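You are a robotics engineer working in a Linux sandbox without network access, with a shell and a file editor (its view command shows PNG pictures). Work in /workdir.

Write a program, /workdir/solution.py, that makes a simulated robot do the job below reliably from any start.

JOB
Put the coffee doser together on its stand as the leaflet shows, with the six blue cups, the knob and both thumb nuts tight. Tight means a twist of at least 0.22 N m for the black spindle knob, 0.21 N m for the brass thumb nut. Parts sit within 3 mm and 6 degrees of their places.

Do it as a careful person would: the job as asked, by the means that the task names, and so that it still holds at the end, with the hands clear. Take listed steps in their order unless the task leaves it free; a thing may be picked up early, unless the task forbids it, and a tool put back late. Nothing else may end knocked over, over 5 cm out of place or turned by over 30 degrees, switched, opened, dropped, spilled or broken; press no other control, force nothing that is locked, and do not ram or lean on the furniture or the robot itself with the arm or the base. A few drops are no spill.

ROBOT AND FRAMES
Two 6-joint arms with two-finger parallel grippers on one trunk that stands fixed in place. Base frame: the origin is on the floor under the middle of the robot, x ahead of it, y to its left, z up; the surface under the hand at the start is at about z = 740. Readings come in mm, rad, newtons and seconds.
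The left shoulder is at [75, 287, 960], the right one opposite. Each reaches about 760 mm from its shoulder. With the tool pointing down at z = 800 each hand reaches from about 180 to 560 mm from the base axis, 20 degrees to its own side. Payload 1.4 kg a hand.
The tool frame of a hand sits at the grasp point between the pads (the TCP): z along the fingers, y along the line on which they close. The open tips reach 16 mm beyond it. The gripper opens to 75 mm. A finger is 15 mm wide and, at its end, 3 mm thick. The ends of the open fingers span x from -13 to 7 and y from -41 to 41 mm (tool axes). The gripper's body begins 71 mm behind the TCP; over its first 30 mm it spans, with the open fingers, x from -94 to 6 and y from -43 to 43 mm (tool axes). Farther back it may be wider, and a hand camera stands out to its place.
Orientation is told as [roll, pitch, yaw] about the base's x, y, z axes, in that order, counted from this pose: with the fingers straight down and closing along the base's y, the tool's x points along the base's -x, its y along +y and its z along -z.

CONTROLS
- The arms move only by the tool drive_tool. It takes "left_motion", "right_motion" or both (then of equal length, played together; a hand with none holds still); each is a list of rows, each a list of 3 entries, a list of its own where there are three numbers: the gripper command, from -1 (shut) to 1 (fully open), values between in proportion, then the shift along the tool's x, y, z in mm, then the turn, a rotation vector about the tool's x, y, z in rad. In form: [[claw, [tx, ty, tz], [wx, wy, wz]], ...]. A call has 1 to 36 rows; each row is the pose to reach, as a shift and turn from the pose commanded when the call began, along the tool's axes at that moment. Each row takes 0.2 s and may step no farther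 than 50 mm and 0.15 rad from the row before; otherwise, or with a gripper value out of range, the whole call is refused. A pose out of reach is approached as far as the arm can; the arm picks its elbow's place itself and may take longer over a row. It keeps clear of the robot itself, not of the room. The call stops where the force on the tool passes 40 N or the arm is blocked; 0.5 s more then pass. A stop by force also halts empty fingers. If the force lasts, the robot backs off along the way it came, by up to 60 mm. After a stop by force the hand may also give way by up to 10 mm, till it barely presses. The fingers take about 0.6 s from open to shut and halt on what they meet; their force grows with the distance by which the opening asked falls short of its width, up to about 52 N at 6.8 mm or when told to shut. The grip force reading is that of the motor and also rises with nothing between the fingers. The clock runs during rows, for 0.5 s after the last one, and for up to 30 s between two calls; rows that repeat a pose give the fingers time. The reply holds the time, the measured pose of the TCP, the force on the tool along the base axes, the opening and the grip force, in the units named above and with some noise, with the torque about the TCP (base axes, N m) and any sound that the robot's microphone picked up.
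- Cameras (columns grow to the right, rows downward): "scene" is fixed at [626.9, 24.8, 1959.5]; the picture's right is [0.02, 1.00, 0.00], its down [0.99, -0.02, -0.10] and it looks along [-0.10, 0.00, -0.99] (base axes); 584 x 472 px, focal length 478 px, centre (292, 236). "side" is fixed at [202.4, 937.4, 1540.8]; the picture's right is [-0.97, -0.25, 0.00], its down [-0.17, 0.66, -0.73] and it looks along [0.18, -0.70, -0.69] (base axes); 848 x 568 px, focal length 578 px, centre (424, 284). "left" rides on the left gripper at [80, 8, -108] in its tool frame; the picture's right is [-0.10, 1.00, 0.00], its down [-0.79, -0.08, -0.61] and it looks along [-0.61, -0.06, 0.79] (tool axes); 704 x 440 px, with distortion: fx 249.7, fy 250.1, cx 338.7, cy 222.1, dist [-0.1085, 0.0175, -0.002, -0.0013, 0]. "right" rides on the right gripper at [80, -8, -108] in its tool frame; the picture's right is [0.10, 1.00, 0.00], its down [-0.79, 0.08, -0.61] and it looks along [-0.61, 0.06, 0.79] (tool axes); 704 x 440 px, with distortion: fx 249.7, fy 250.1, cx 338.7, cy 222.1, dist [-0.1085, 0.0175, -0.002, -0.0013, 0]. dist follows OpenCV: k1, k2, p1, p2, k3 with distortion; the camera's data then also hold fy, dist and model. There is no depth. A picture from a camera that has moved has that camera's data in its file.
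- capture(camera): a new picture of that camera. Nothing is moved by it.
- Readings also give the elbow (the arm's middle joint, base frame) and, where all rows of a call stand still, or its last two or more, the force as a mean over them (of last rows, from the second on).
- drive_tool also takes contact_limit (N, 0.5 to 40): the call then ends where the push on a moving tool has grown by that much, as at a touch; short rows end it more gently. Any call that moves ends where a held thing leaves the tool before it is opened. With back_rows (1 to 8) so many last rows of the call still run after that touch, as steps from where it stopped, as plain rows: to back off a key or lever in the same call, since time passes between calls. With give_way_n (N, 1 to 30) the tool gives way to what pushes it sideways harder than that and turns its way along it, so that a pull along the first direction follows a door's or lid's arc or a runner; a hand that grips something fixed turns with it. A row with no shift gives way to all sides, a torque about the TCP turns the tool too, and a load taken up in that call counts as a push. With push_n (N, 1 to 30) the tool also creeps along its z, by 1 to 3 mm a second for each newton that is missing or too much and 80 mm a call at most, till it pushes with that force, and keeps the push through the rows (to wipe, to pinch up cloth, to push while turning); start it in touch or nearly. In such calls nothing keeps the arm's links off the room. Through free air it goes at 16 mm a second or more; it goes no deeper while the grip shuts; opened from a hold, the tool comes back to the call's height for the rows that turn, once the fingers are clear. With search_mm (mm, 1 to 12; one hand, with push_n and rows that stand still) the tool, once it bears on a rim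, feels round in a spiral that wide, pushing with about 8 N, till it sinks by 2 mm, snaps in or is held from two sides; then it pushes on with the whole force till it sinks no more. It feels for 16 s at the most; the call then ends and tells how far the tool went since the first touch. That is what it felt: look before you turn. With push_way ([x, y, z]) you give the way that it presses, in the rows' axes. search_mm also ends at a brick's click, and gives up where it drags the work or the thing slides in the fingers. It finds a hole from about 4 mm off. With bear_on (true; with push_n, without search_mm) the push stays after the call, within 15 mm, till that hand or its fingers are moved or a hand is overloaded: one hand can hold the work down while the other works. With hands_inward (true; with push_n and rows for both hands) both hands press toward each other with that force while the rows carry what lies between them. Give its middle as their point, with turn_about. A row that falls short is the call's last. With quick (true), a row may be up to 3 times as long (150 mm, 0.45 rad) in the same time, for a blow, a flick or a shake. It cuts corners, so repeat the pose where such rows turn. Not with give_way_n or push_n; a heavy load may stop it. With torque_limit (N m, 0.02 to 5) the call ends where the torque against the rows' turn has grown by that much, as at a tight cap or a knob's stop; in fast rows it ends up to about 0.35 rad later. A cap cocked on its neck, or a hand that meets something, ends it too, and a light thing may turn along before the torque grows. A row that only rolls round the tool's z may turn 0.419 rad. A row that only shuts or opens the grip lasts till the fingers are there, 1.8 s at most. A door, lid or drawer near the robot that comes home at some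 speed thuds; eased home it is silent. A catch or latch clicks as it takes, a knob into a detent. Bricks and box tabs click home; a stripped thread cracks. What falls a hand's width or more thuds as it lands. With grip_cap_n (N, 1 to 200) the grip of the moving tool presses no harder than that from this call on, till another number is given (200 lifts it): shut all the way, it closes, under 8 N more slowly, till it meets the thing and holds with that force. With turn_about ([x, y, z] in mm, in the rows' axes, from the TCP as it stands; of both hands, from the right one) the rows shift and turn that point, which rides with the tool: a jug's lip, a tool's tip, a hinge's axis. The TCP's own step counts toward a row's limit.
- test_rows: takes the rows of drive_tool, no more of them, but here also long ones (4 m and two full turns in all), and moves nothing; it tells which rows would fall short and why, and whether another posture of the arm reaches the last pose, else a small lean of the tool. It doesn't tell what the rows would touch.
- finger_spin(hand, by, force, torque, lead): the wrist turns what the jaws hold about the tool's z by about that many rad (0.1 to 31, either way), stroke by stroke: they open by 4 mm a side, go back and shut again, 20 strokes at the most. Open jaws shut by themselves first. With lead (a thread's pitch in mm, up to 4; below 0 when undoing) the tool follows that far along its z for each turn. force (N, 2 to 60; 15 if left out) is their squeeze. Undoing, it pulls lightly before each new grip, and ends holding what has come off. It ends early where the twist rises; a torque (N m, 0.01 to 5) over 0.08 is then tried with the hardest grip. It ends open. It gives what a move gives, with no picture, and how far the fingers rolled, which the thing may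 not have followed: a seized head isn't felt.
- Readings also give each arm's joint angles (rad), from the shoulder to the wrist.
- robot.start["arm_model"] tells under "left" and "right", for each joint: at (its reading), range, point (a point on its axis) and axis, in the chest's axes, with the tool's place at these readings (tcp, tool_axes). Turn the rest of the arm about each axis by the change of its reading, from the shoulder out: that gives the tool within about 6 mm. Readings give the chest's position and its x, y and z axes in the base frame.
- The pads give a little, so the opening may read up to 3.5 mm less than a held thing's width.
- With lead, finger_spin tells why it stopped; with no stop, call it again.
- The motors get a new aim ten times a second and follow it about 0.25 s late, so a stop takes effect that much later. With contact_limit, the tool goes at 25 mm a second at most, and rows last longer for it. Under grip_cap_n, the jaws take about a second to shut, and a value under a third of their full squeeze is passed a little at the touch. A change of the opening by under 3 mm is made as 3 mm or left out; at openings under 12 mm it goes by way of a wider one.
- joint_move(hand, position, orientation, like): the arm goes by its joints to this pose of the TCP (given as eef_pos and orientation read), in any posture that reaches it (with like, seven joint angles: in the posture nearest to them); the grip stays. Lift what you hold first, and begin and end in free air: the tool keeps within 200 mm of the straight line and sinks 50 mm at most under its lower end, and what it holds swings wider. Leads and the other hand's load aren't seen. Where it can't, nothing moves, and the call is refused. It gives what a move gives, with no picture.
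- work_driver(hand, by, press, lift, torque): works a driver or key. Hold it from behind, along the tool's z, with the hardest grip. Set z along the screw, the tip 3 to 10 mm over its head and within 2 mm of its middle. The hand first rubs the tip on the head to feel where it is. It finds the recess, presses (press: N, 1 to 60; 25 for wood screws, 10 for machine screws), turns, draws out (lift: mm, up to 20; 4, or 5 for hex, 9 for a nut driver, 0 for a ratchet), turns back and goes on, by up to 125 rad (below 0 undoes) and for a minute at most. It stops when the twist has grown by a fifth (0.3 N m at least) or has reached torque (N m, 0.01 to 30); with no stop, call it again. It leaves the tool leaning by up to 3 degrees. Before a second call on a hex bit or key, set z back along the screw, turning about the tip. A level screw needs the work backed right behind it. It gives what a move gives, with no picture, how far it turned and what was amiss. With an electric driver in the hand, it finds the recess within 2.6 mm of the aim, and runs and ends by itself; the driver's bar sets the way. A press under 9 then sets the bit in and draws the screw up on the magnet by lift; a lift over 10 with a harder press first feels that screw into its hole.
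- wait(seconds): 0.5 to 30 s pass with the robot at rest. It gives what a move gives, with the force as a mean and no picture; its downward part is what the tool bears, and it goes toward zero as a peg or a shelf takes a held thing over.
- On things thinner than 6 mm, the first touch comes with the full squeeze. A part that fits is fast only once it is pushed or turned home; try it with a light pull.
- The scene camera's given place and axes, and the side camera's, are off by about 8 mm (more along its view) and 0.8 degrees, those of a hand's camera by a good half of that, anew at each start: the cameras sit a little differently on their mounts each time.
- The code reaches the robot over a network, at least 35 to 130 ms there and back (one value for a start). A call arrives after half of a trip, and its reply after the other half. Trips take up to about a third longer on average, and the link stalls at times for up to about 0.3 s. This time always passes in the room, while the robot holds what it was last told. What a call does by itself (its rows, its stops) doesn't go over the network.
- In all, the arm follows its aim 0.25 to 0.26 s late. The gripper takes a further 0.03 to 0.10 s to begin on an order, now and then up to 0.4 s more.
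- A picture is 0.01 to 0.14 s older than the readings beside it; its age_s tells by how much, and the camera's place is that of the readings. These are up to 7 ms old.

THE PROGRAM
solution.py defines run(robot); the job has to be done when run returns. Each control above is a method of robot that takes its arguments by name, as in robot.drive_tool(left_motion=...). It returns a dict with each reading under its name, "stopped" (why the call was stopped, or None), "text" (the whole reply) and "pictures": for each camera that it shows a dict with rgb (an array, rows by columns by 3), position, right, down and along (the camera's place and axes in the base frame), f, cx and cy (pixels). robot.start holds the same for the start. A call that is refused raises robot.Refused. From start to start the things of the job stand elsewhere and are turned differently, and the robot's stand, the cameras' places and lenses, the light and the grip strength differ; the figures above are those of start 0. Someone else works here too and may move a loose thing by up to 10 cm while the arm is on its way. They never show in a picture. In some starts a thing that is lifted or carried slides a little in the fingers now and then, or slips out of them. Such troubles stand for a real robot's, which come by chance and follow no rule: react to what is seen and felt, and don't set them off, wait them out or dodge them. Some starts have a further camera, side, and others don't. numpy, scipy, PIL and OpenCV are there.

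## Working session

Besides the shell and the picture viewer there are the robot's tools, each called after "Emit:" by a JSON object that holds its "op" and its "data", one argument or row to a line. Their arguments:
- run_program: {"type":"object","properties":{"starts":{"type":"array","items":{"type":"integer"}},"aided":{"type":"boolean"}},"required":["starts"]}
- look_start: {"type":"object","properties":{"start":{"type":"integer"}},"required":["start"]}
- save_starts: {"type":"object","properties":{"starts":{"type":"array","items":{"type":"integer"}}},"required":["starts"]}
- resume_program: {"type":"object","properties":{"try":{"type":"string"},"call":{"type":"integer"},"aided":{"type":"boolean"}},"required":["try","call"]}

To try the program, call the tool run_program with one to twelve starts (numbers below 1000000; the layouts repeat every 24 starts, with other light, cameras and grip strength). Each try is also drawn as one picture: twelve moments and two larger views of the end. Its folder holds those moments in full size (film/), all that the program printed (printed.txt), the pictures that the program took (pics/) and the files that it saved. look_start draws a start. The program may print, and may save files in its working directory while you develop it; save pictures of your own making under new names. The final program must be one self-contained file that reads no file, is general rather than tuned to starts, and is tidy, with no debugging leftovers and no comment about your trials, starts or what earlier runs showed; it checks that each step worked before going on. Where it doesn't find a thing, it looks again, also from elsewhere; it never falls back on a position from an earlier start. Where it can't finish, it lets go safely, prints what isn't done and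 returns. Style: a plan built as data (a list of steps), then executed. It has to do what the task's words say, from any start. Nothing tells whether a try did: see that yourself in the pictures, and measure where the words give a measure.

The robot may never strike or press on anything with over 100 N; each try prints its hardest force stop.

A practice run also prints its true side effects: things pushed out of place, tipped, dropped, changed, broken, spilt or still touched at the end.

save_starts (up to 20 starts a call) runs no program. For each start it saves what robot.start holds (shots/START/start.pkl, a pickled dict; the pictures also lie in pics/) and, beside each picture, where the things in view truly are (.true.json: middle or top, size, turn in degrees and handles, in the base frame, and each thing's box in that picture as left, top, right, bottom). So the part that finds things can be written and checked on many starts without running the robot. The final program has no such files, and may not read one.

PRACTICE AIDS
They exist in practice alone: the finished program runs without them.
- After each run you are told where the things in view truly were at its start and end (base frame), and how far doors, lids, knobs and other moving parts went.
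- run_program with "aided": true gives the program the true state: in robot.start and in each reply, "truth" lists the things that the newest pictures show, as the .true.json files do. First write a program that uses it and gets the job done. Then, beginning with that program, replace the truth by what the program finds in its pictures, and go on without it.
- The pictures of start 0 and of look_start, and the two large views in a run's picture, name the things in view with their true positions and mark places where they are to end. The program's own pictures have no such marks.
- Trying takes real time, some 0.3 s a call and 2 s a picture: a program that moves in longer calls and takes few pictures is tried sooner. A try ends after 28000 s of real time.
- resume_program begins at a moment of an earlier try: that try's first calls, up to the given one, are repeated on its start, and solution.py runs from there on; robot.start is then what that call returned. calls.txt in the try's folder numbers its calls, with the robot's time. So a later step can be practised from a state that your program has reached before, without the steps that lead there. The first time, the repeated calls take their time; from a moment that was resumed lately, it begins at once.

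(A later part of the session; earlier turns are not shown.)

```bash
cd /workdir; sed -n 470,640p runs/023_start0/log.txt | grep -v "stroke yaw" | cut -c1-150 | sed 's/ cup0\...//g'
```

```text
   end [-0.1 -0.1  1.3 -1.5 -1.7  0. ] True [([570.0, 252.0, 870.0], 179.0, 0)]
== state s15 call 526 t 1302.2
** stroke left cost 7.2 lean 30 [ 60. -70.] t 1302.2
   look#528 l d [-0.5 -0.4  0.2] [0.6 1.2 3.8] sta0.75 dis0.69 bri0.68 nut0.72 spa0.80
   look#530 l d [ 0.6  0.2 -1.3] [ 3.2 -1.5 -3.2] sta0.67 dis0.72 bri0.67 kno0.41 nut0.69 spa0.82
   settle 0.9603601427971121 [ 0.2  1.1 -1.9 -8.2  0.9 -1.9]
   look#540 l d [-0.1  0.4 -0.1] [ 1.9 -0.8 -1.1] sta0.65 dis0.74 bri0.64 kno0.41 nut0.68 spa0.72
   height 5.5 seen [ 0.1 -0.1  5.2] [ 0.5  1.1  0.   2.  -0.6 -0. ]
   look#549 l d [-0.2  0.2 -0.4] [ 0.6 -1.3 -0.6] sta0.65 dis0.73 bri0.68 kno0.38 nut0.68 spa0.84
   height 3.4 seen [-0.  -0.   3.4] [-0.5  0.4 -0.3 -3.1 -0.6  0. ]
   look#558 l d [-0.  -0.3  0.1] [ 0.2 -1.4 -0.6] sta0.66 dis0.74 bri0.68 kno0.39 nut0.69 spa0.81
   height 1.6 seen [0.1 0.  1.5] [-0.5  1.   0.3  4.9 -1.1 -0. ]
   look#570 l d [ 0.1  0.2 -0. ] [0.8 0.8 0.3] sta0.63 dis0.74 bri0.67 kno0.36 nut0.65 spa0.84
   height 0.0 seen [-0.   0.  -0.1] [ 1.   0.9 -0.2  2.3 -2.9 -0. ]
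   [571 drive_tool] stopped in row 32 (left hand): the torque grew by the amount asked; the commanded pose is now the measured one
   met the left arm was stopped: stopped in row 32 (left hand): the torque grew by the amount asked; the commanded pose is now the measured one
   look#573 l d [-0.1  0.1 -0. ] [ 0.6 -0.3  0.4] sta0.68 dis0.74 bri0.68 kno0.34 nut0.65 spa0.84
   height 0.0 seen [-0.   0.  -0.3] [ 0.5  1.6  0.4  3.1 -5.1 -0. ]
   twist 0.16 yaw -1.6 [  8.3 -22.1  23.4 -27.  -17.9 -25.1] [4.7, -0.5, 0.2] 26.1
   twist 0.2 yaw -3.7 [  1.3 -22.9  24.3 -29.8 -20.9 -32.9] [5.4, -1.6, 1.5] 26.1
   twist 0.19 yaw -6.0 [ -7.4 -18.8  17.  -24.4 -21.8 -35.4] [4.9, -2.3, 2.4] 26.1
   twist 0.24 yaw -8.6 [ -5.7 -15.3  10.5 -17.3 -17.5 -33.5] [5.1, -2.2, 1.5] 26.1
   twist 0.25 yaw -10.7 [ -5.  -18.7  18.2 -26.1 -16.2 -40.5] [5.3, -1.7, 1.5] 26.1
   twist 0.29 yaw -13.1 [ -5.4 -16.5  13.3 -20.7 -17.9 -41.9] [5.1, -2.0, 1.9] 26.1
   twist 0.33 yaw -15.2 [ -6.  -15.1  10.1 -17.8 -21.4 -49.9] [3.7, -1.9, 1.3] 26.1
   twist 0.37 yaw -17.6 [ -5.9 -15.    9.8 -17.1 -21.8 -50.5] [1.6, -2.1, 0.0] 26.1
   twist 0.44 yaw -20.0 [ -6.6 -14.5   8.7 -16.5 -24.2 -53.6] [4.3, -1.4, 0.9] 26.1
   look#586 l d [ 0.  -0.8  0.1] [-5.4 -0.5  0.1] sta0.75 dis0.68 bri0.67 kno0.27 nut0.66 spa0.80
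   height 0.0 seen [-0.   0.  -0.2] [  1.4   0.9  -0.2  -5.9 -19.6  -0. ]
   tight [([570.0, 252.0, 862.0], 148.0, 0)]
== state s16 call 587 t 1673.3
** pick nut [351.6  99.5 740. ] left cost 1.4 lean 35 yaw -30 -> -21 [-5.1  2.9 18.4] to [561.6  63.7 861. ] tilt 0 t 1673
   look#589 l d [ 0.4 -0.2  0.3] [-0.9  2.9  0.5] sta0.75 pla0.82 dis0.58 rot0.68 bri0.62 nut0.70 nut0.64 spa0.82
   look#591 l d [-0.3  0.1  0.3] [2.9 1.8 1.3] sta0.76 pla0.82 rot0.66 nut0.66 spa0.74
   settle 0.6901781307896567 [ 0.6  0.4 -0.5 -1.2 -1.5 -2.7]
   gap 26.9 51.6
   look#593 l d [-0.  -0.2  0.2] [0.  0.9 0.5] sta0.76 pla0.82 rot0.74 nut0.63 spa0.81
   hold [-0.6  0.4  0.5 -0.7 -1.8  2.8]
   slide 0.6466328196868294 0.6830343679389024 [  7.8  -3.8  -3.1 -16.6 -38.  -34.8]
   look#596 l d [-0.9  0.4  0.1] [-2.2  1.5  0.1] sta0.55 dis0.67 bri0.68 kno0.33 nut0.65 nut0.46 spa0.82
   look#598 l d [0.  0.4 0.2] [ 1.  -0.3  0.1] sta0.55 dis0.67 bri0.68 kno0.31 nut0.64 spa0.83
   slid [-0.7  0.2  0.3 -0.3 -2.6  0. ]
   at [ 1.5  1.  14.6] [-2.6 -2.1  0.4] [0.1, 0.7, -0.1] 26.9
   at [ 0.  -0.5  5.7] [-6.1 -3.5  3.5] [0.9, -0.1, 2.0] 26.9
   at [0.5 0.5 1.2] [ 3.8 -2.1  0.4] [1.9, -0.6, 5.3] 26.9
   look#604 l d [-0.3  0.1 -0.5] [-1.5  2.  -1.4] sta0.55 dis0.65 bri0.67 kno0.37 nut0.64 spa0.82
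   end [ 0.1  0.1  1.  -1.5 -1.   0. ] True [([570.0, 252.0, 862.0], 148.0, 0)]
== state s17 call 604 t 1706.4
** stroke left cost 8.6 lean 44 [ 30. -80.] t 1706.4
   look#606 l d [-0.7 -0.1 -0.2] [ 0.8  4.3 -1.8] sta0.52 pla0.71 dis0.69 rot0.68 bri0.70 kno0.55 nut0.66 nut0.62 spa0
   look#608 l d [-0.1 -0.2 -0. ] [ 1.9 -2.5 -1.9] sta0.56 pla0.67 dis0.63 rot0.62 bri0.72 kno0.50 nut0.66 nut0.57 spa0
   settle 0.9325757998711531 [ 0.   0.9  1.2 -0.9 11.  -0.1]
   look#618 l d [0.1 0.2 0.1] [-2.2 -0.2 -0.9] sta0.57 pla0.67 dis0.63 rot0.64 bri0.71 kno0.53 nut0.66 nut0.68 spa0.84
   height 5.5 seen [ 0.  -0.   5.8] [-0.2  0.1 -1.5 -0.9  3.2  0. ]
   look#627 l d [-0.2  0.2  0.3] [-1.  -0.5  0. ] sta0.57 pla0.68 dis0.63 rot0.65 bri0.72 kno0.53 nut0.65 nut0.67 spa0
   height 4.3 seen [ 0.  -0.1  4.3] [-1.2  0.6 -1.4 -4.8 -3.5  0. ]
   look#636 l d [-0.1  0.2  0. ] [ 0.6 -0.8  0.9] sta0.58 pla0.68 dis0.63 rot0.65 bri0.71 kno0.52 nut0.62 nut0.67 spa0
   height 2.8 seen [-0.  -0.   2.8] [-0.7  0.4 -0.2  0.3 -1.4 -0. ]
   look#645 l d [-0.  0. -0.] [-0.6  1.5 -1.1] sta0.57 pla0.69 dis0.63 rot0.64 bri0.71 kno0.52 nut0.66 nut0.63 spa0.84
   height 1.3 seen [-0.   0.   1.2] [-1.3  0.3 -1.5  0.2  4.1  0. ]
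   [655 drive_tool] stopped in row 29 (left hand): the torque grew by the amount asked; the commanded pose is now the measured one
   met the left arm was stopped: stopped in row 29 (left hand): the torque grew by the amount asked; the commanded pose is now the measured one
   look#657 l d [0.2 0.  0.2] [-1.7 -1.3  0.4] sta0.56 pla0.65 dis0.62 rot0.66 bri0.71 kno0.55 nut0.67 nut0.63 spa0.83
   height 0.0 seen [ 0.   0.  -0.2] [-0.1 -0.2 -0.6  1.1  0.1 -0. ]
   twist 0.19 yaw -1.3 [ -7.8 -28.   31.4 -32.1 -25.4 -34.7] [3.9, -4.7, 1.5] 26.5
   twist 0.18 yaw -3.7 [ -8.4 -28.1  30.9 -31.2 -27.7 -35.8] [4.6, -3.9, 0.8] 26.5
   twist 0.18 yaw -6.1 [ -9.9 -24.6  22.7 -23.2 -31.8 -36.6] [2.7, -2.6, 0.7] 26.5
   twist 0.21 yaw -8.4 [ -9.9 -23.6  20.4 -21.3 -34.8 -40.2] [3.4, -4.1, 0.4] 26.5
   twist 0.27 yaw -10.6 [-10.  -21.   15.1 -16.8 -35.5 -45.5] [4.1, -4.4, 0.2] 26.5
   twist 0.3 yaw -13.2 [ -8.4 -23.3  21.1 -22.  -31.1 -43.6] [3.5, -3.7, 0.3] 26.5
   twist 0.26 yaw -15.8 [ -7.7 -19.3  11.2  -7.3 -30.9 -39.3] [3.2, -4.1, -0.2] 26.9
   twist 0.27 yaw -18.3 [ -7.4 -19.6  11.3  -6.2 -30.  -40.9] [3.3, -2.4, 1.0] 26.9
   twist 0.32 yaw -20.9 [ -7.4 -18.9   7.8   2.  -30.6 -35.4] [4.6, -4.8, -0.6] 26.9
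   twist 0.25 yaw -23.6 [ -7.9 -21.2  13.1  -2.6 -29.5 -31.8] [4.1, -3.6, -0.7] 26.5
   twist 0.19 yaw -26.1 [ -7.7 -22.4  15.   -2.9 -30.  -30.3] [3.9, -3.9, 1.5] 26.5
   twist 0.1 yaw -28.8 [ -7.2 -23.8  16.6  -1.7 -27.4 -26.8] [3.1, -3.1, -0.4] 26.5
   [673 drive_tool] stopped in row 5 (left hand): the torque grew by the amount asked; the commanded pose is now the measured one
   met the left arm was stopped: stopped in row 5 (left hand): the torque grew by the amount asked; the commanded pose is now the measured one
   look#675 l d [-0.1 -0.1 -0.1] [ 0.8 -0.4  0.7] sta0.58 pla0.67 dis0.61 rot0.63 bri0.70 kno0.53 nut0.65 nut0.67 spa0
   height 0.0 seen [-0.  -0.  -0.1] [-0.3  0.4  3.1 -1.  -2.4 -0. ]
   twist 0.17 yaw -1.7 [ -7.9 -15.4  23.4 -27.9 -24.8 -25.2] [3.9, -2.9, 0.4] 26.1
   twist 0.21 yaw -3.9 [ -7.1 -12.5  16.4 -21.5 -24.9 -32.3] [3.5, -4.0, 0.9] 26.1
   twist 0.22 yaw -6.4 [ -6.1  -9.1   8.1 -11.2 -22.7 -32. ] [3.6, -3.2, 1.4] 26.1
   twist 0.34 yaw -8.3 [ -8.5 -15.8  21.  -23.2 -32.8 -42.5] [2.8, -2.8, 1.1] 26.1
   twist 0.38 yaw -10.8 [ -7.8 -13.2  14.7 -15.7 -30.3 -42.7] [3.6, -3.2, 0.3] 26.1
   twist 0.41 yaw -13.1 [ -8.  -12.5  12.9 -13.3 -32.5 -43.7] [3.2, -3.4, 0.4] 26.5
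   twist 0.4 yaw -15.6 [ -8.5 -15.5  17.  -14.  -35.4 -43.4] [2.4, -4.0, 0.0] 26.5
   twist 0.3 yaw -18.5 [ -8.1 -13.9  13.6  -6.3 -31.5 -35.9] [3.3, -2.6, 1.2] 26.5
   twist 0.33 yaw -20.5 [ -9.2 -15.3  15.2  -6.  -37.3 -42.4] [2.8, -2.1, 1.4] 26.9
   twist 0.32 yaw -23.4 [ -8.1 -14.7  14.2  -3.4 -33.1 -34.8] [3.9, -3.7, 0.0] 26.9
   twist 0.32 yaw -26.3 [ -6.1 -12.    8.1   5.7 -26.4 -27.2] [4.5, -3.4, 1.1] 26.9
   twist 0.24 yaw -28.5 [ -6.4 -12.7  10.    3.3 -28.4 -33.9] [3.5, -3.5, -0.2] 26.5
   twist 0.22 yaw -31.4 [ -5.   -9.6   3.1  10.7 -21.2 -28.7] [3.4, -2.6, 0.2] 26.5
   twist 0.1 yaw -34.4 [ -4.4 -12.    8.4  23.2 -15.9 -19.6] [3.6, -2.9, 1.0] 26.5
   look#693 l d [-0.4 -0.4 -0.4] [2.6 1.8 0.7] sta0.64 pla0.50 dis0.59 rot0.42 bri0.71 kno0.39 nut0.67 nut0.62 spa0.84
   height 0.0 seen [ 0.  -0.  -0.2] [  3.2  -0.3   2.5 -14.1 -22.7  -0. ]
   tight [([570.0, 252.0, 862.0], 149.0, 0)]
== state s18 call 694 t 2122.4
** pick hopper [ 648.6 -118.3  740. ] right cost 2.9 lean 59 yaw 20 -> 59 [-19.1  34.5  80.2] to [562.7 160.7 842. ] tilt 0 t 2122
   look#698 r d [0.6 0.3 0.1] [ 2.9 -2.   2.1] sta0.50 dis0.66 rot0.66 bri0.76 nut0.70 spa0.74 hop0.66
   look#700 r d [-0.3  0.4  0.6] [-2.4  2.2 -2.6] sta0.62 pla0.70 dis0.67 rot0.73 bri0.69 nut0.66 spa0.72 hop0.47
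   settle 0.9898782435534286 [ 0.9 -0.1  0.7  3.5  1.6  4.3]
   gap 5.5 51.3
   look#704 r d [-0.   0.3  0.1] [-2.2  1.1  1.2] sta0.60 pla0.52 dis0.66 rot0.72 bri0.69 nut0.67 spa0.69 hop0.44
   hold [ 2.3 -0.4  0.8  1.  14.  -5.5]
   look#707 r d [0.  0.2 0. ] [ 0.8 -2.  -0.9] dis0.74 bri0.59 kno0.42 nut0.63 hop0.50
   shows hopper 2.17 0.5
   look#709 r d [-0.2  0.3 -0.4] [-0.2 -2.3 -1.4] dis0.70 bri0.56 kno0.43 nut0.58 hop0.53
   slid [  1.3   0.4  -0.2 -15.6  26.1  -0.1]
   at [-1.4 -1.7 17. ] [ 2.1  3.5 -3.3] [-1.8, -2.6, -0.7] 5.5
   at [0.7 0.3 8.5] [-2.2 -1.4 -4.5] [0.4, 1.3, 1.0] 5.5
   at [ 0.8  1.1 -0.8] [ 2.1 -7.1  1.6] [-0.1, 0.4, 0.0] 5.5
   look#715 r d [-0.6 -0.1  0.3] [-0.2 -1.5  2.5] dis0.83 bri0.42 kno0.66 nut0.41 hop0.66
   end [  0.3  -0.1  -1.4 -10.8   2.9  -0. ] True [([570.0, 155.0, 849.0], -90.0, 0), ([571.0, 155.0, 883.0], -59.0, 0), ([725.0, -262.0, 755.0], -141
== state s19 call 715 t 2167.5
** pick lid [ 715.7 -258.5  740. ] right cost 5.3 lean 59 yaw -0 -> 39 [-9.2  0.  34.2] to [562.7 160.7 919. ] tilt 0 t 2168
   look#717 r d [ 0.2  0.  -0.1] [ 2.3  1.8 -0.1] lid0.62
   look#719 r d [-0.1 -0.   0.8] [-1.1  6.1 -0.1] lid0.59
   settle 0.5095453194827411 [-0.5  0.   0.1  8.3 -1.9  7.8]
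   gap 22.2 51.7
   look#724 r d [0. 0. 0.] [0. 0. 0.] lid0.57
   hold [ 0.4 -0.1 -0.1 -3.5  6.  -7.6]
   look#727 r d [ 0.2  0.2 -0.2] [ 1.4 -2.3 -0.2] dis0.74 bri0.43 lid0.56 kno0.68 nut0.58 hop0.63
   wide 0.5485662271015069 0.5469594593751576
   look#729 r d [-0.7  0.1 -1.2] [-2.1 -0.2  0.4] dis0.79 bri0.47 lid0.54 kno0.53 nut0.62 hop0.56
   slid [ 0.4 -0.   0.   0.5  1.2  0. ]
   at [-0.9  0.6  5.6] [-5.9  1.3  0. ] [6.1, 4.5, 0.2] 22.6
   at [ 1.1  1.1 -1.3] [-0.3 -6.8  0.5] [-1.5, -0.7, -0.8] 22.6
   look#734 r d [-0.5 -0.3  1.5] [-0.5  1.8  0.1] bri0.44 lid0.69 nut0.56 hop0.64
   end [-0.3 -0.1  0.1 -1.  -3.1 -0. ] True [([570.0, 156.0, 934.0], -102.0, 0)]
== state s20 call 734 t 2203.8
END t 2222.7 calls 742 cpu 191.108234522
```

```bash
cd /workdir; grep -v "stroke yaw\|look#\|twist\|   at \|   settle" runs/023_start1/log.txt | cut -c1-170 | sed -n 18,400p
```

```text
** pick plate [542.3 308.1 740. ] left cost 1.8 lean 23 yaw -60 -> 31 [-4.1 -2.4 28. ] to [507.1  99.2 785. ] tilt 0 t 99
   gap 27.5 54.1
   hold [-0.5 -0.4 -1.1  8.2 -0.3  1.3]
   slid [ 0.1  0.   0.   0.5 -2.   2.1]
   stuck [ 1.7 -0.7 69.2 -3.4 -8.3 -6. ] [0. 0.]
   stuck [ 1.7  0.3 67.2 -0.5 -5.8  8.2] [-0.8  0.4]
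   stuck [  0.9   0.1  36.7  -2.8  -6.9 -12.5] [-0.2  0.1]
   stuck [-0.1 -1.1 21.  -6.  -3.9  2.6] [-0.1  0. ]
   stuck [-0.   0.3 20.3 -9.3 -1.4 27.1] [-0.4  0.8]
   stuck [ -0.8  -0.1   7.2   3.8  -7.1 -20.5] [-0.2  0.4]
   stuck [-0.   0.1  8.8 -3.5  5.8 -1.6] [1.4 1.3]
   stuck [ 0.  -0.2  4.2 -1.9  3.  29.5] [ 0.7 -0. ]
   end [-0.7  0.   0.5 -3.1 -0.6 -1.6] True [([518.0, 105.0, 796.0], -91.0, 0)]
== state s01 call 85 t 187.8
** pick rotor [332.6 279.  740. ] left cost 0.5 lean 23 yaw -15 -> -9 [-0.8  2.2 29.5] to [507.1  99.2 795. ] tilt 0 t 188
   gap 37.0 54.3
   hold [ 0.1  0.1 -0.3 -9.6 -1.9 -0.9]
   slid [-0.1  0.1 -0.1  1.5  0.2  5.8]
   end [-0.3  0.5  0.4 -2.9  1.5  4.8] True [([518.0, 105.0, 813.0], -90.0, 0)]
== state s02 call 111 t 235.7
** pick cup [386.9  -4.8 740. ] left cost 0.7 lean 23 yaw -40 -> -9 [-2.2  1.9 32.5] to [559.1  99.8 795. ] tilt 0 t 236
   shows knob 2.36 0.35
   gap 31.1 54.2
   hold [ -0.3   0.6   0.8 -11.6  -7.4  -0. ]
   slide 0.5455043682385814 0.6792619656475352 [ 1.7 -0.4 -2.4 16.5 15.5  6. ]
   slid [ -0.3   0.2   3.7  -9.9 -12.2  -5.9]
   end [ 0.1  0.6 -1.  -3.6 -1.2 -0.1] True [([518.0, 105.0, 813.0], -90.0, 0), ([570.0, 106.0, 817.0], 94.0, 0), ([323.0, -308.0, 762.0], 24.0, 0), ([657.0, -194.0, 762.
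== state s03 call 130 t 272.4
** pick cup [ 348.8 -148.3  740. ] left cost 0.6 lean 23 yaw -60 -> -39 [-1.5  2.5 32.5] to [532.6 144.5 795. ] tilt 0 t 272
   gap 31.3 54.1
   hold [-0.4  1.  -1.9 -9.  -3.4 -1.7]
   slid [-0.   0.2  0.1 -6.1 -3.8  0.1]
   stuck [ 2.1  2.2  6.6  9.2 -7.4  8.9] [0. 0.]
   end [-0.3 -0.3 -0.8 -2.7 -4.  -0. ] True [([518.0, 105.0, 813.0], -90.0, 0), ([570.0, 106.0, 817.0], 94.0, 0), ([323.0, -308.0, 762.0], 24.0, 0), ([657.0, -194.0, 762.
== state s04 call 152 t 312.9
** pick cup [ 392.8 -394.   740. ] right cost 1.2 lean 40 yaw -10 -> 41 [-4.   0.7 31.4] to [533.7  54.4 795. ] tilt 0 t 313
   shows cup 2.08 0.31
   find cup [(2.29, [398.9, -395.7, 740.0])]
   gap 31.3 54.0
   hold [ -1.6   0.2   0.9 -11.5 -24.7  -1.8]
   slid [-0.4  0.2  0.  -4.5 -2.3 -0.1]
   end [ 0.   0.1 -0.3 -7.2  0.8  0.1] True [([518.0, 105.0, 813.0], -90.0, 0), ([570.0, 106.0, 817.0], 94.0, 0), ([323.0, -308.0, 762.0], 24.0, 0), ([657.0, -194.0, 762.
== state s05 call 173 t 357.9
** pick cup [ 649.3 -196.3  740. ] right cost 1.7 lean 44 yaw 10 -> 31 [-4.2 -0.7 31. ] to [480.6 143.9 795. ] tilt 0 t 358
   gap 31.1 53.5
   hold [  0.4   0.1  -1.9  -9.  -22.1  -6.6]
   slid [  0.2   0.1  -0.1   5.4 -10.2  -0. ]
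   stuck [ 1.9  1.   5.6  9.1 -6.3  2.6] [0. 0.]
   stuck [  0.1   0.8   5.3   7.8 -12.3   4.7] [-0.9 -0.5]
   end [ 0.7  0.5 -0.5 -4.6 10.  -0. ] True [([518.0, 105.0, 813.0], -90.0, 0), ([570.0, 105.0, 817.0], 94.0, 0), ([323.0, -308.0, 762.0], 24.0, 0), ([493.0, 150.0, 817.0
== state s06 call 197 t 406.1
** pick cup [ 317.3 -315.5  740. ] right cost 1.0 lean 30 yaw 30 -> 41 [-3.  -1.7 32.3] to [481.7  53.8 795. ] tilt 0 t 406
   gap 31.6 54.0
   hold [ -0.9  -0.6   1.1  12.9 -20.5  -1.6]
   slid [-0.2 -0.2  0.1  0.3 -3.6 -0. ]
   end [ 0.1  0.1 -0.3  0.6  0.8 -0.1] True [([518.0, 105.0, 813.0], -90.0, 0), ([570.0, 105.0, 817.0], 94.0, 0), ([492.0, 60.0, 817.0], 35.0, 0), ([493.0, 150.0, 817.0],
== state s07 call 216 t 444.9
** pick cup [673.6 -78.7 740. ] right cost 2.1 lean 48 yaw 20 -> 31 [-4.2 -1.5 30.5] to [455.2  98.6 795. ] tilt 0 t 445
   gap 31.6 53.3
   hold [-0.8 -0.4 -0.4  6.6 -8.9 -4.4]
   slid [-0.3 -0.4 -0.  -2.8 -4.4 -0.1]
   stuck [  1.    1.6   3.8  10.8 -16.    4. ] [0. 0.]
   stuck [  1.7   3.1   6.1  15.9 -10.8   1.9] [-0.5 -0.8]
   end [-0.1  0.1 -0.7 -9.8  8.4 -0. ] True [([518.0, 105.0, 813.0], -90.0, 0), ([569.0, 106.0, 817.0], 94.0, 0), ([492.0, 60.0, 817.0], 35.0, 0), ([492.0, 150.0, 817.0],
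== state s08 call 240 t 493.5
** pick disc [421.8 496.3 740. ] left cost 0.5 lean 23 yaw 22 -> -29 [-3.3  1.9 25. ] to [507.1  99.2 831. ] tilt 0 t 494
   gap 30.8 54.5
   hold [ 0.6 -0.3  2.6 -0.6 -3.5 -0.5]
   slid [ 0.  -0.1 -0.1  0.8  1.1 -0.7]
   end [ 0.1 -0.   0.7 -4.3  5.8  0.4] True [([518.0, 105.0, 843.0], -150.0, 0)]
== state s09 call 262 t 542.5
** pick spacer [ 293.8 -111.4  740. ] left cost 0.5 lean 30 yaw -60 -> -19 [-1.   1.7 35.3] to [558.  196.8 798. ] tilt 0 t 542
   gap 20.8 54.1
   hold [-0.6  1.1  0.1  9.5 -4.   4.2]
   slid [-0.2  0.1  0.2 -1.   1.5 -0.2]
   stuck [ 1.4 -1.  68.2 -0.5 -3.9  0.8] [0. 0.]
   end [ 0.3  0.3  0.1 -2.4 -4.3  0. ] True [([570.0, 202.0, 821.0], 80.0, 0), ([297.0, 95.0, 762.0], -161.0, 0)]
== state s10 call 290 t 598.2
** pick spacer [286.2  85.4 740. ] right cost 1.2 lean 40 yaw 60 -> 31 [-1.1 -1.8 34.4] to [560.3   2.8 798. ] tilt 0 t 598
   shows knob 1.46 0.18
   find knob [(1.57, [321.6, 34.9, 740.0])]
Trouble: the knob is not where it was
** pick spacer [285.7  86.7 740. ] right cost 1.2 lean 40 yaw 60 -> 31 [-1.1 -1.8 34.4] to [560.3   2.8 798. ] tilt 0 t 636
   gap 20.5 53.8
   hold [ 0.3  0.3 -0.5  5.4 -3.1 -1.5]
   slid [-0.2 -0.5  0.2  4.5 -3.3  0.1]
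   end [ 0.3  0.1  0.1  4.1 -6.7  0. ] True [([570.0, 202.0, 821.0], 80.0, 0), ([570.0, 8.0, 821.0], 169.0, 0)]
== state s11 call 328 t 689.9
** pick knob [321.4  34.  740. ] left cost 0.3 lean 23 yaw -40 -> -19 [-3.   2.5 22.5] to [507.1  99.2 861. ] tilt 0 t 690
   gap 38.9 54.2
   hold [-0.3 -0.2 -0.7  9.8  6.2  2.5]
   slide 0.5027733024870973 0.5520035836228406 [ -3.5   0.7   2.2  20.5  92.2 -18.7]
   slid [-0.5 -0.1  0.2 17.7 -9.2 -0.2]
   slide 0.4907199916185051 0.5375086065203014 [ -6.4   1.5   3.8  17.5 108.    2.7]
   stuck [  2.8  -2.3   8.2 -11.8 -15.1  -2.6] [0. 0.]
   end [ 0.1 -0.2  2.2 -3.5  2.1  0.1] True [([518.0, 105.0, 875.0], 24.0, 0)]
== state s12 call 352 t 743.3
** stroke left cost 5.5 lean 23 [ 40. -90.] t 743.3
   height 6.1 seen [ 0.2 -0.1  6.5] [-0.9  0.3  0.3  0.2 -0.9 -0. ]
   height 4.3 seen [-0.1  0.3  4.5] [ 0.2 -0.4 -0.1  1.6 -3.6 -0. ]
   height 2.3 seen [ 0.1 -0.1  2. ] [ 1.  -0.2  0.4  0.8 -2.7 -0. ]
   height 0.0 seen [ 0.1 -0.1 -0.2] [-1.9  0.1 -0.9  2.  -0.  -0. ]
   [397 drive_tool] stopped in row 21 (left hand): the torque grew by the amount asked; the commanded pose is now the measured one
   met the left arm was stopped: stopped in row 21 (left hand): the torque grew by the amount asked; the commanded pose is now the measured one
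   height 0.0 seen [ 0.1 -0.1 -0.6] [-0.9  1.  -1.3 -1.2  0.4  0. ]
   height 0.0 seen [ 0.1 -0.5 -0.4] [ 0.   0.4 -1.3 -9.2  1.5  0. ]
   tight [([518.0, 105.0, 866.0], 1.0, 0)]
== state s13 call 419 t 1076.7
** pick bridge [494.1 -83.9 740. ] left cost 6.3 lean 35 yaw 1 -> -91 [-38.5   0.   17.4] to [559.1  99.8 860. ] tilt 4 t 1077
   gap 45.6 54.2
   hold [ 0.5  0.  -1.   3.3 -2.6  6. ]
   slide 0.6023950283864156 0.6942944800521799 [ 0.1 -2.2 -0.5  9.  -8.7  1.4]
   slid [ -0.5   0.    0.1  -3.8 -55.6  -5.6]
   end [ 0.   0.6  0.7  2.5 -0.6 -2. ] True [([570.0, 105.0, 849.0], -90.0, 0)]
== state s14 call 435 t 1112.5
** pick nut [303.3 -57.7 740. ] left cost 1.1 lean 23 yaw -50 -> -9 [-2.8  3.4 19. ] to [558.  196.8 861. ] tilt 0 t 1112
   gap 26.5 54.5
   hold [ 0.4  0.  -1.3 -0.7 10.6 -0.3]
   slid [-0.7  0.5  0.4  4.4 -4.8 -0. ]
   end [-0.1  0.1  1.2 -1.9 -1.4  0. ] True [([570.0, 202.0, 870.0], 98.0, 0)]
== state s15 call 454 t 1150.5
** stroke left cost 7.2 lean 30 [ 50. -80.] t 1150.5
   height 5.4 seen [-0.   0.1  4.8] [ 0.4 -0.5  1.2 -4.7 -5.9  0. ]
   height 3.0 seen [ 0.1 -0.   2.9] [ 0.3 -0.2 -0.5  5.2 -2.9 -0. ]
   height 1.1 seen [0.  0.  1.2] [-0.2  1.  -0.1 -1.7 -2.3  0. ]
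   height 0.0 seen [ 0.   0.  -0.4] [ 0.3  0.2  0.6  5.4 -1.1 -0. ]
   [500 drive_tool] stopped in row 28 (left hand): the torque grew by the amount asked; the commanded pose is now the measured one
   met the left arm was stopped: stopped in row 28 (left hand): the torque grew by the amount asked; the commanded pose is now the measured one
   height 0.0 seen [-0.  -0.1 -0.7] [ 1.6  1.9 -0.3  1.  -2.  -0. ]
   height 0.0 seen [ 0.  -0.  -0.4] [  3.7   1.4  -0.2  -1.5 -15.2  -0. ]
   tight [([570.0, 202.0, 862.0], 71.0, 0)]
== state s16 call 518 t 1480.3
** pick nut [384.5 117.2 740. ] left cost 1.6 lean 35 yaw -20 -> -29 [-5.5  2.  18.4] to [560.3   2.8 861. ] tilt 0 t 1480
   gap 27.0 54.0
   hold [-1.   0.2 -1.9 13.3  8.9  2. ]
   slid [-1.1  0.5  0.4 -0.8 -9.1  0. ]
   end [ 0.3  0.2  1.1 -2.  -1.7  0. ] True [([570.0, 202.0, 862.0], 71.0, 0)]
== state s17 call 537 t 1513.5
** stroke left cost 8.9 lean 44 [ 20. -80.] t 1513.5
   shows hopper 2.58 0.6
   height 5.7 seen [ 0.1 -0.1  6.1] [ 0.1  0.5  1.  -0.2 -2.1 -0. ]
   height 4.7 seen [ 0.1 -0.1  4.7] [-0.3  0.4  0.9 -3.4  3.   0. ]
   height 3.4 seen [ 0.1 -0.2  3.4] [-0.5 -0.4 -0.9  0.8 -0.2 -0. ]
   height 2.0 seen [ 0.  -0.   1.9] [-0.8 -0.  -0.2 -3.  -0.6  0. ]
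   height 0.5 seen [ 0.  -0.   0.7] [ 0.6 -0.5  0.4 -0.6 -5.4 -0. ]
   [592 drive_tool] stopped in row 22 (left hand): the torque grew by the amount asked; the commanded pose is now the measured one
   met the left arm was stopped: stopped in row 22 (left hand): the torque grew by the amount asked; the commanded pose is now the measured one
   height 0.1 seen [0.  0.1 0.1] [-1.3 -1.8 -1.3  4.2  6.5 -0. ]
   [612 drive_tool] stopped in row 4 (left hand): the torque grew by the amount asked; the commanded pose is now the measured one
   met the left arm was stopped: stopped in row 4 (left hand): the torque grew by the amount asked; the commanded pose is now the measured one
   height 0.1 seen [0. 0. 0.] [-0.9 -1.6  2.3  3.2  0.6 -0. ]
   height 0.0 seen [ 0.1  0.1 -0.1] [  0.7   0.4   1.5 -10.6 -12.3   0. ]
   tight [([570.0, 202.0, 862.0], 72.0, 0)]
== state s18 call 626 t 1868.6
** pick hopper [635.4  19.1 740. ] right cost 3.3 lean 59 yaw 50 -> 31 [ 25.9 -29.8  80.2] to [559.1  99.8 842. ] tilt 0 t 1869
   shows hopper 1.7 0.4
   gap 5.9 54.0
   slide 0.5540493074919357 0.594438952160992 [ 0.2  0.9  0.8 23.2 -8.1 -6.7]
   hold [  1.1   3.1  -0.9 -70.7  30.4  -7. ]
   route lacks -3.480605635229649
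   slide 0.5779687468279392 0.6563253882377169 [  0.5  -0.9   0.6   6.5 -17.7  11.3]
   slid [  0.2   2.2  -0.5 -20.9  36.4  -0.5]
   wide 0.5481161362811641 0.5516397084317738
   end [ -0.1  -0.3  -1.3 -11.9   1.2   0. ] True [([571.0, 105.0, 849.0], -90.0, 0), ([571.0, 105.0, 883.0], -83.0, 0), ([498.0, -305.0, 755.0], -136.0, 0)]
== state s19 call 650 t 1920.4
** pick lid [ 491.9 -310.8  740. ] right cost 2.9 lean 56 yaw 0 -> 41 [-6.   0.  27.6] to [559.1  99.8 919. ] tilt 0 t 1920
   gap 22.7 54.1
   hold [ 0.4 -0.1 -0.4  3.4  9.3 -4.8]
   slid [ 0.   0.  -0.   1.  -4.5 -0. ]
   end [ 0.1 -0.1 -0.3  0.8 -1.  -0. ] True [([571.0, 105.0, 934.0], -95.0, 0)]
== state s20 call 667 t 1953.5
END t 1972.7 calls 675 cpu 160.31152076200001
```

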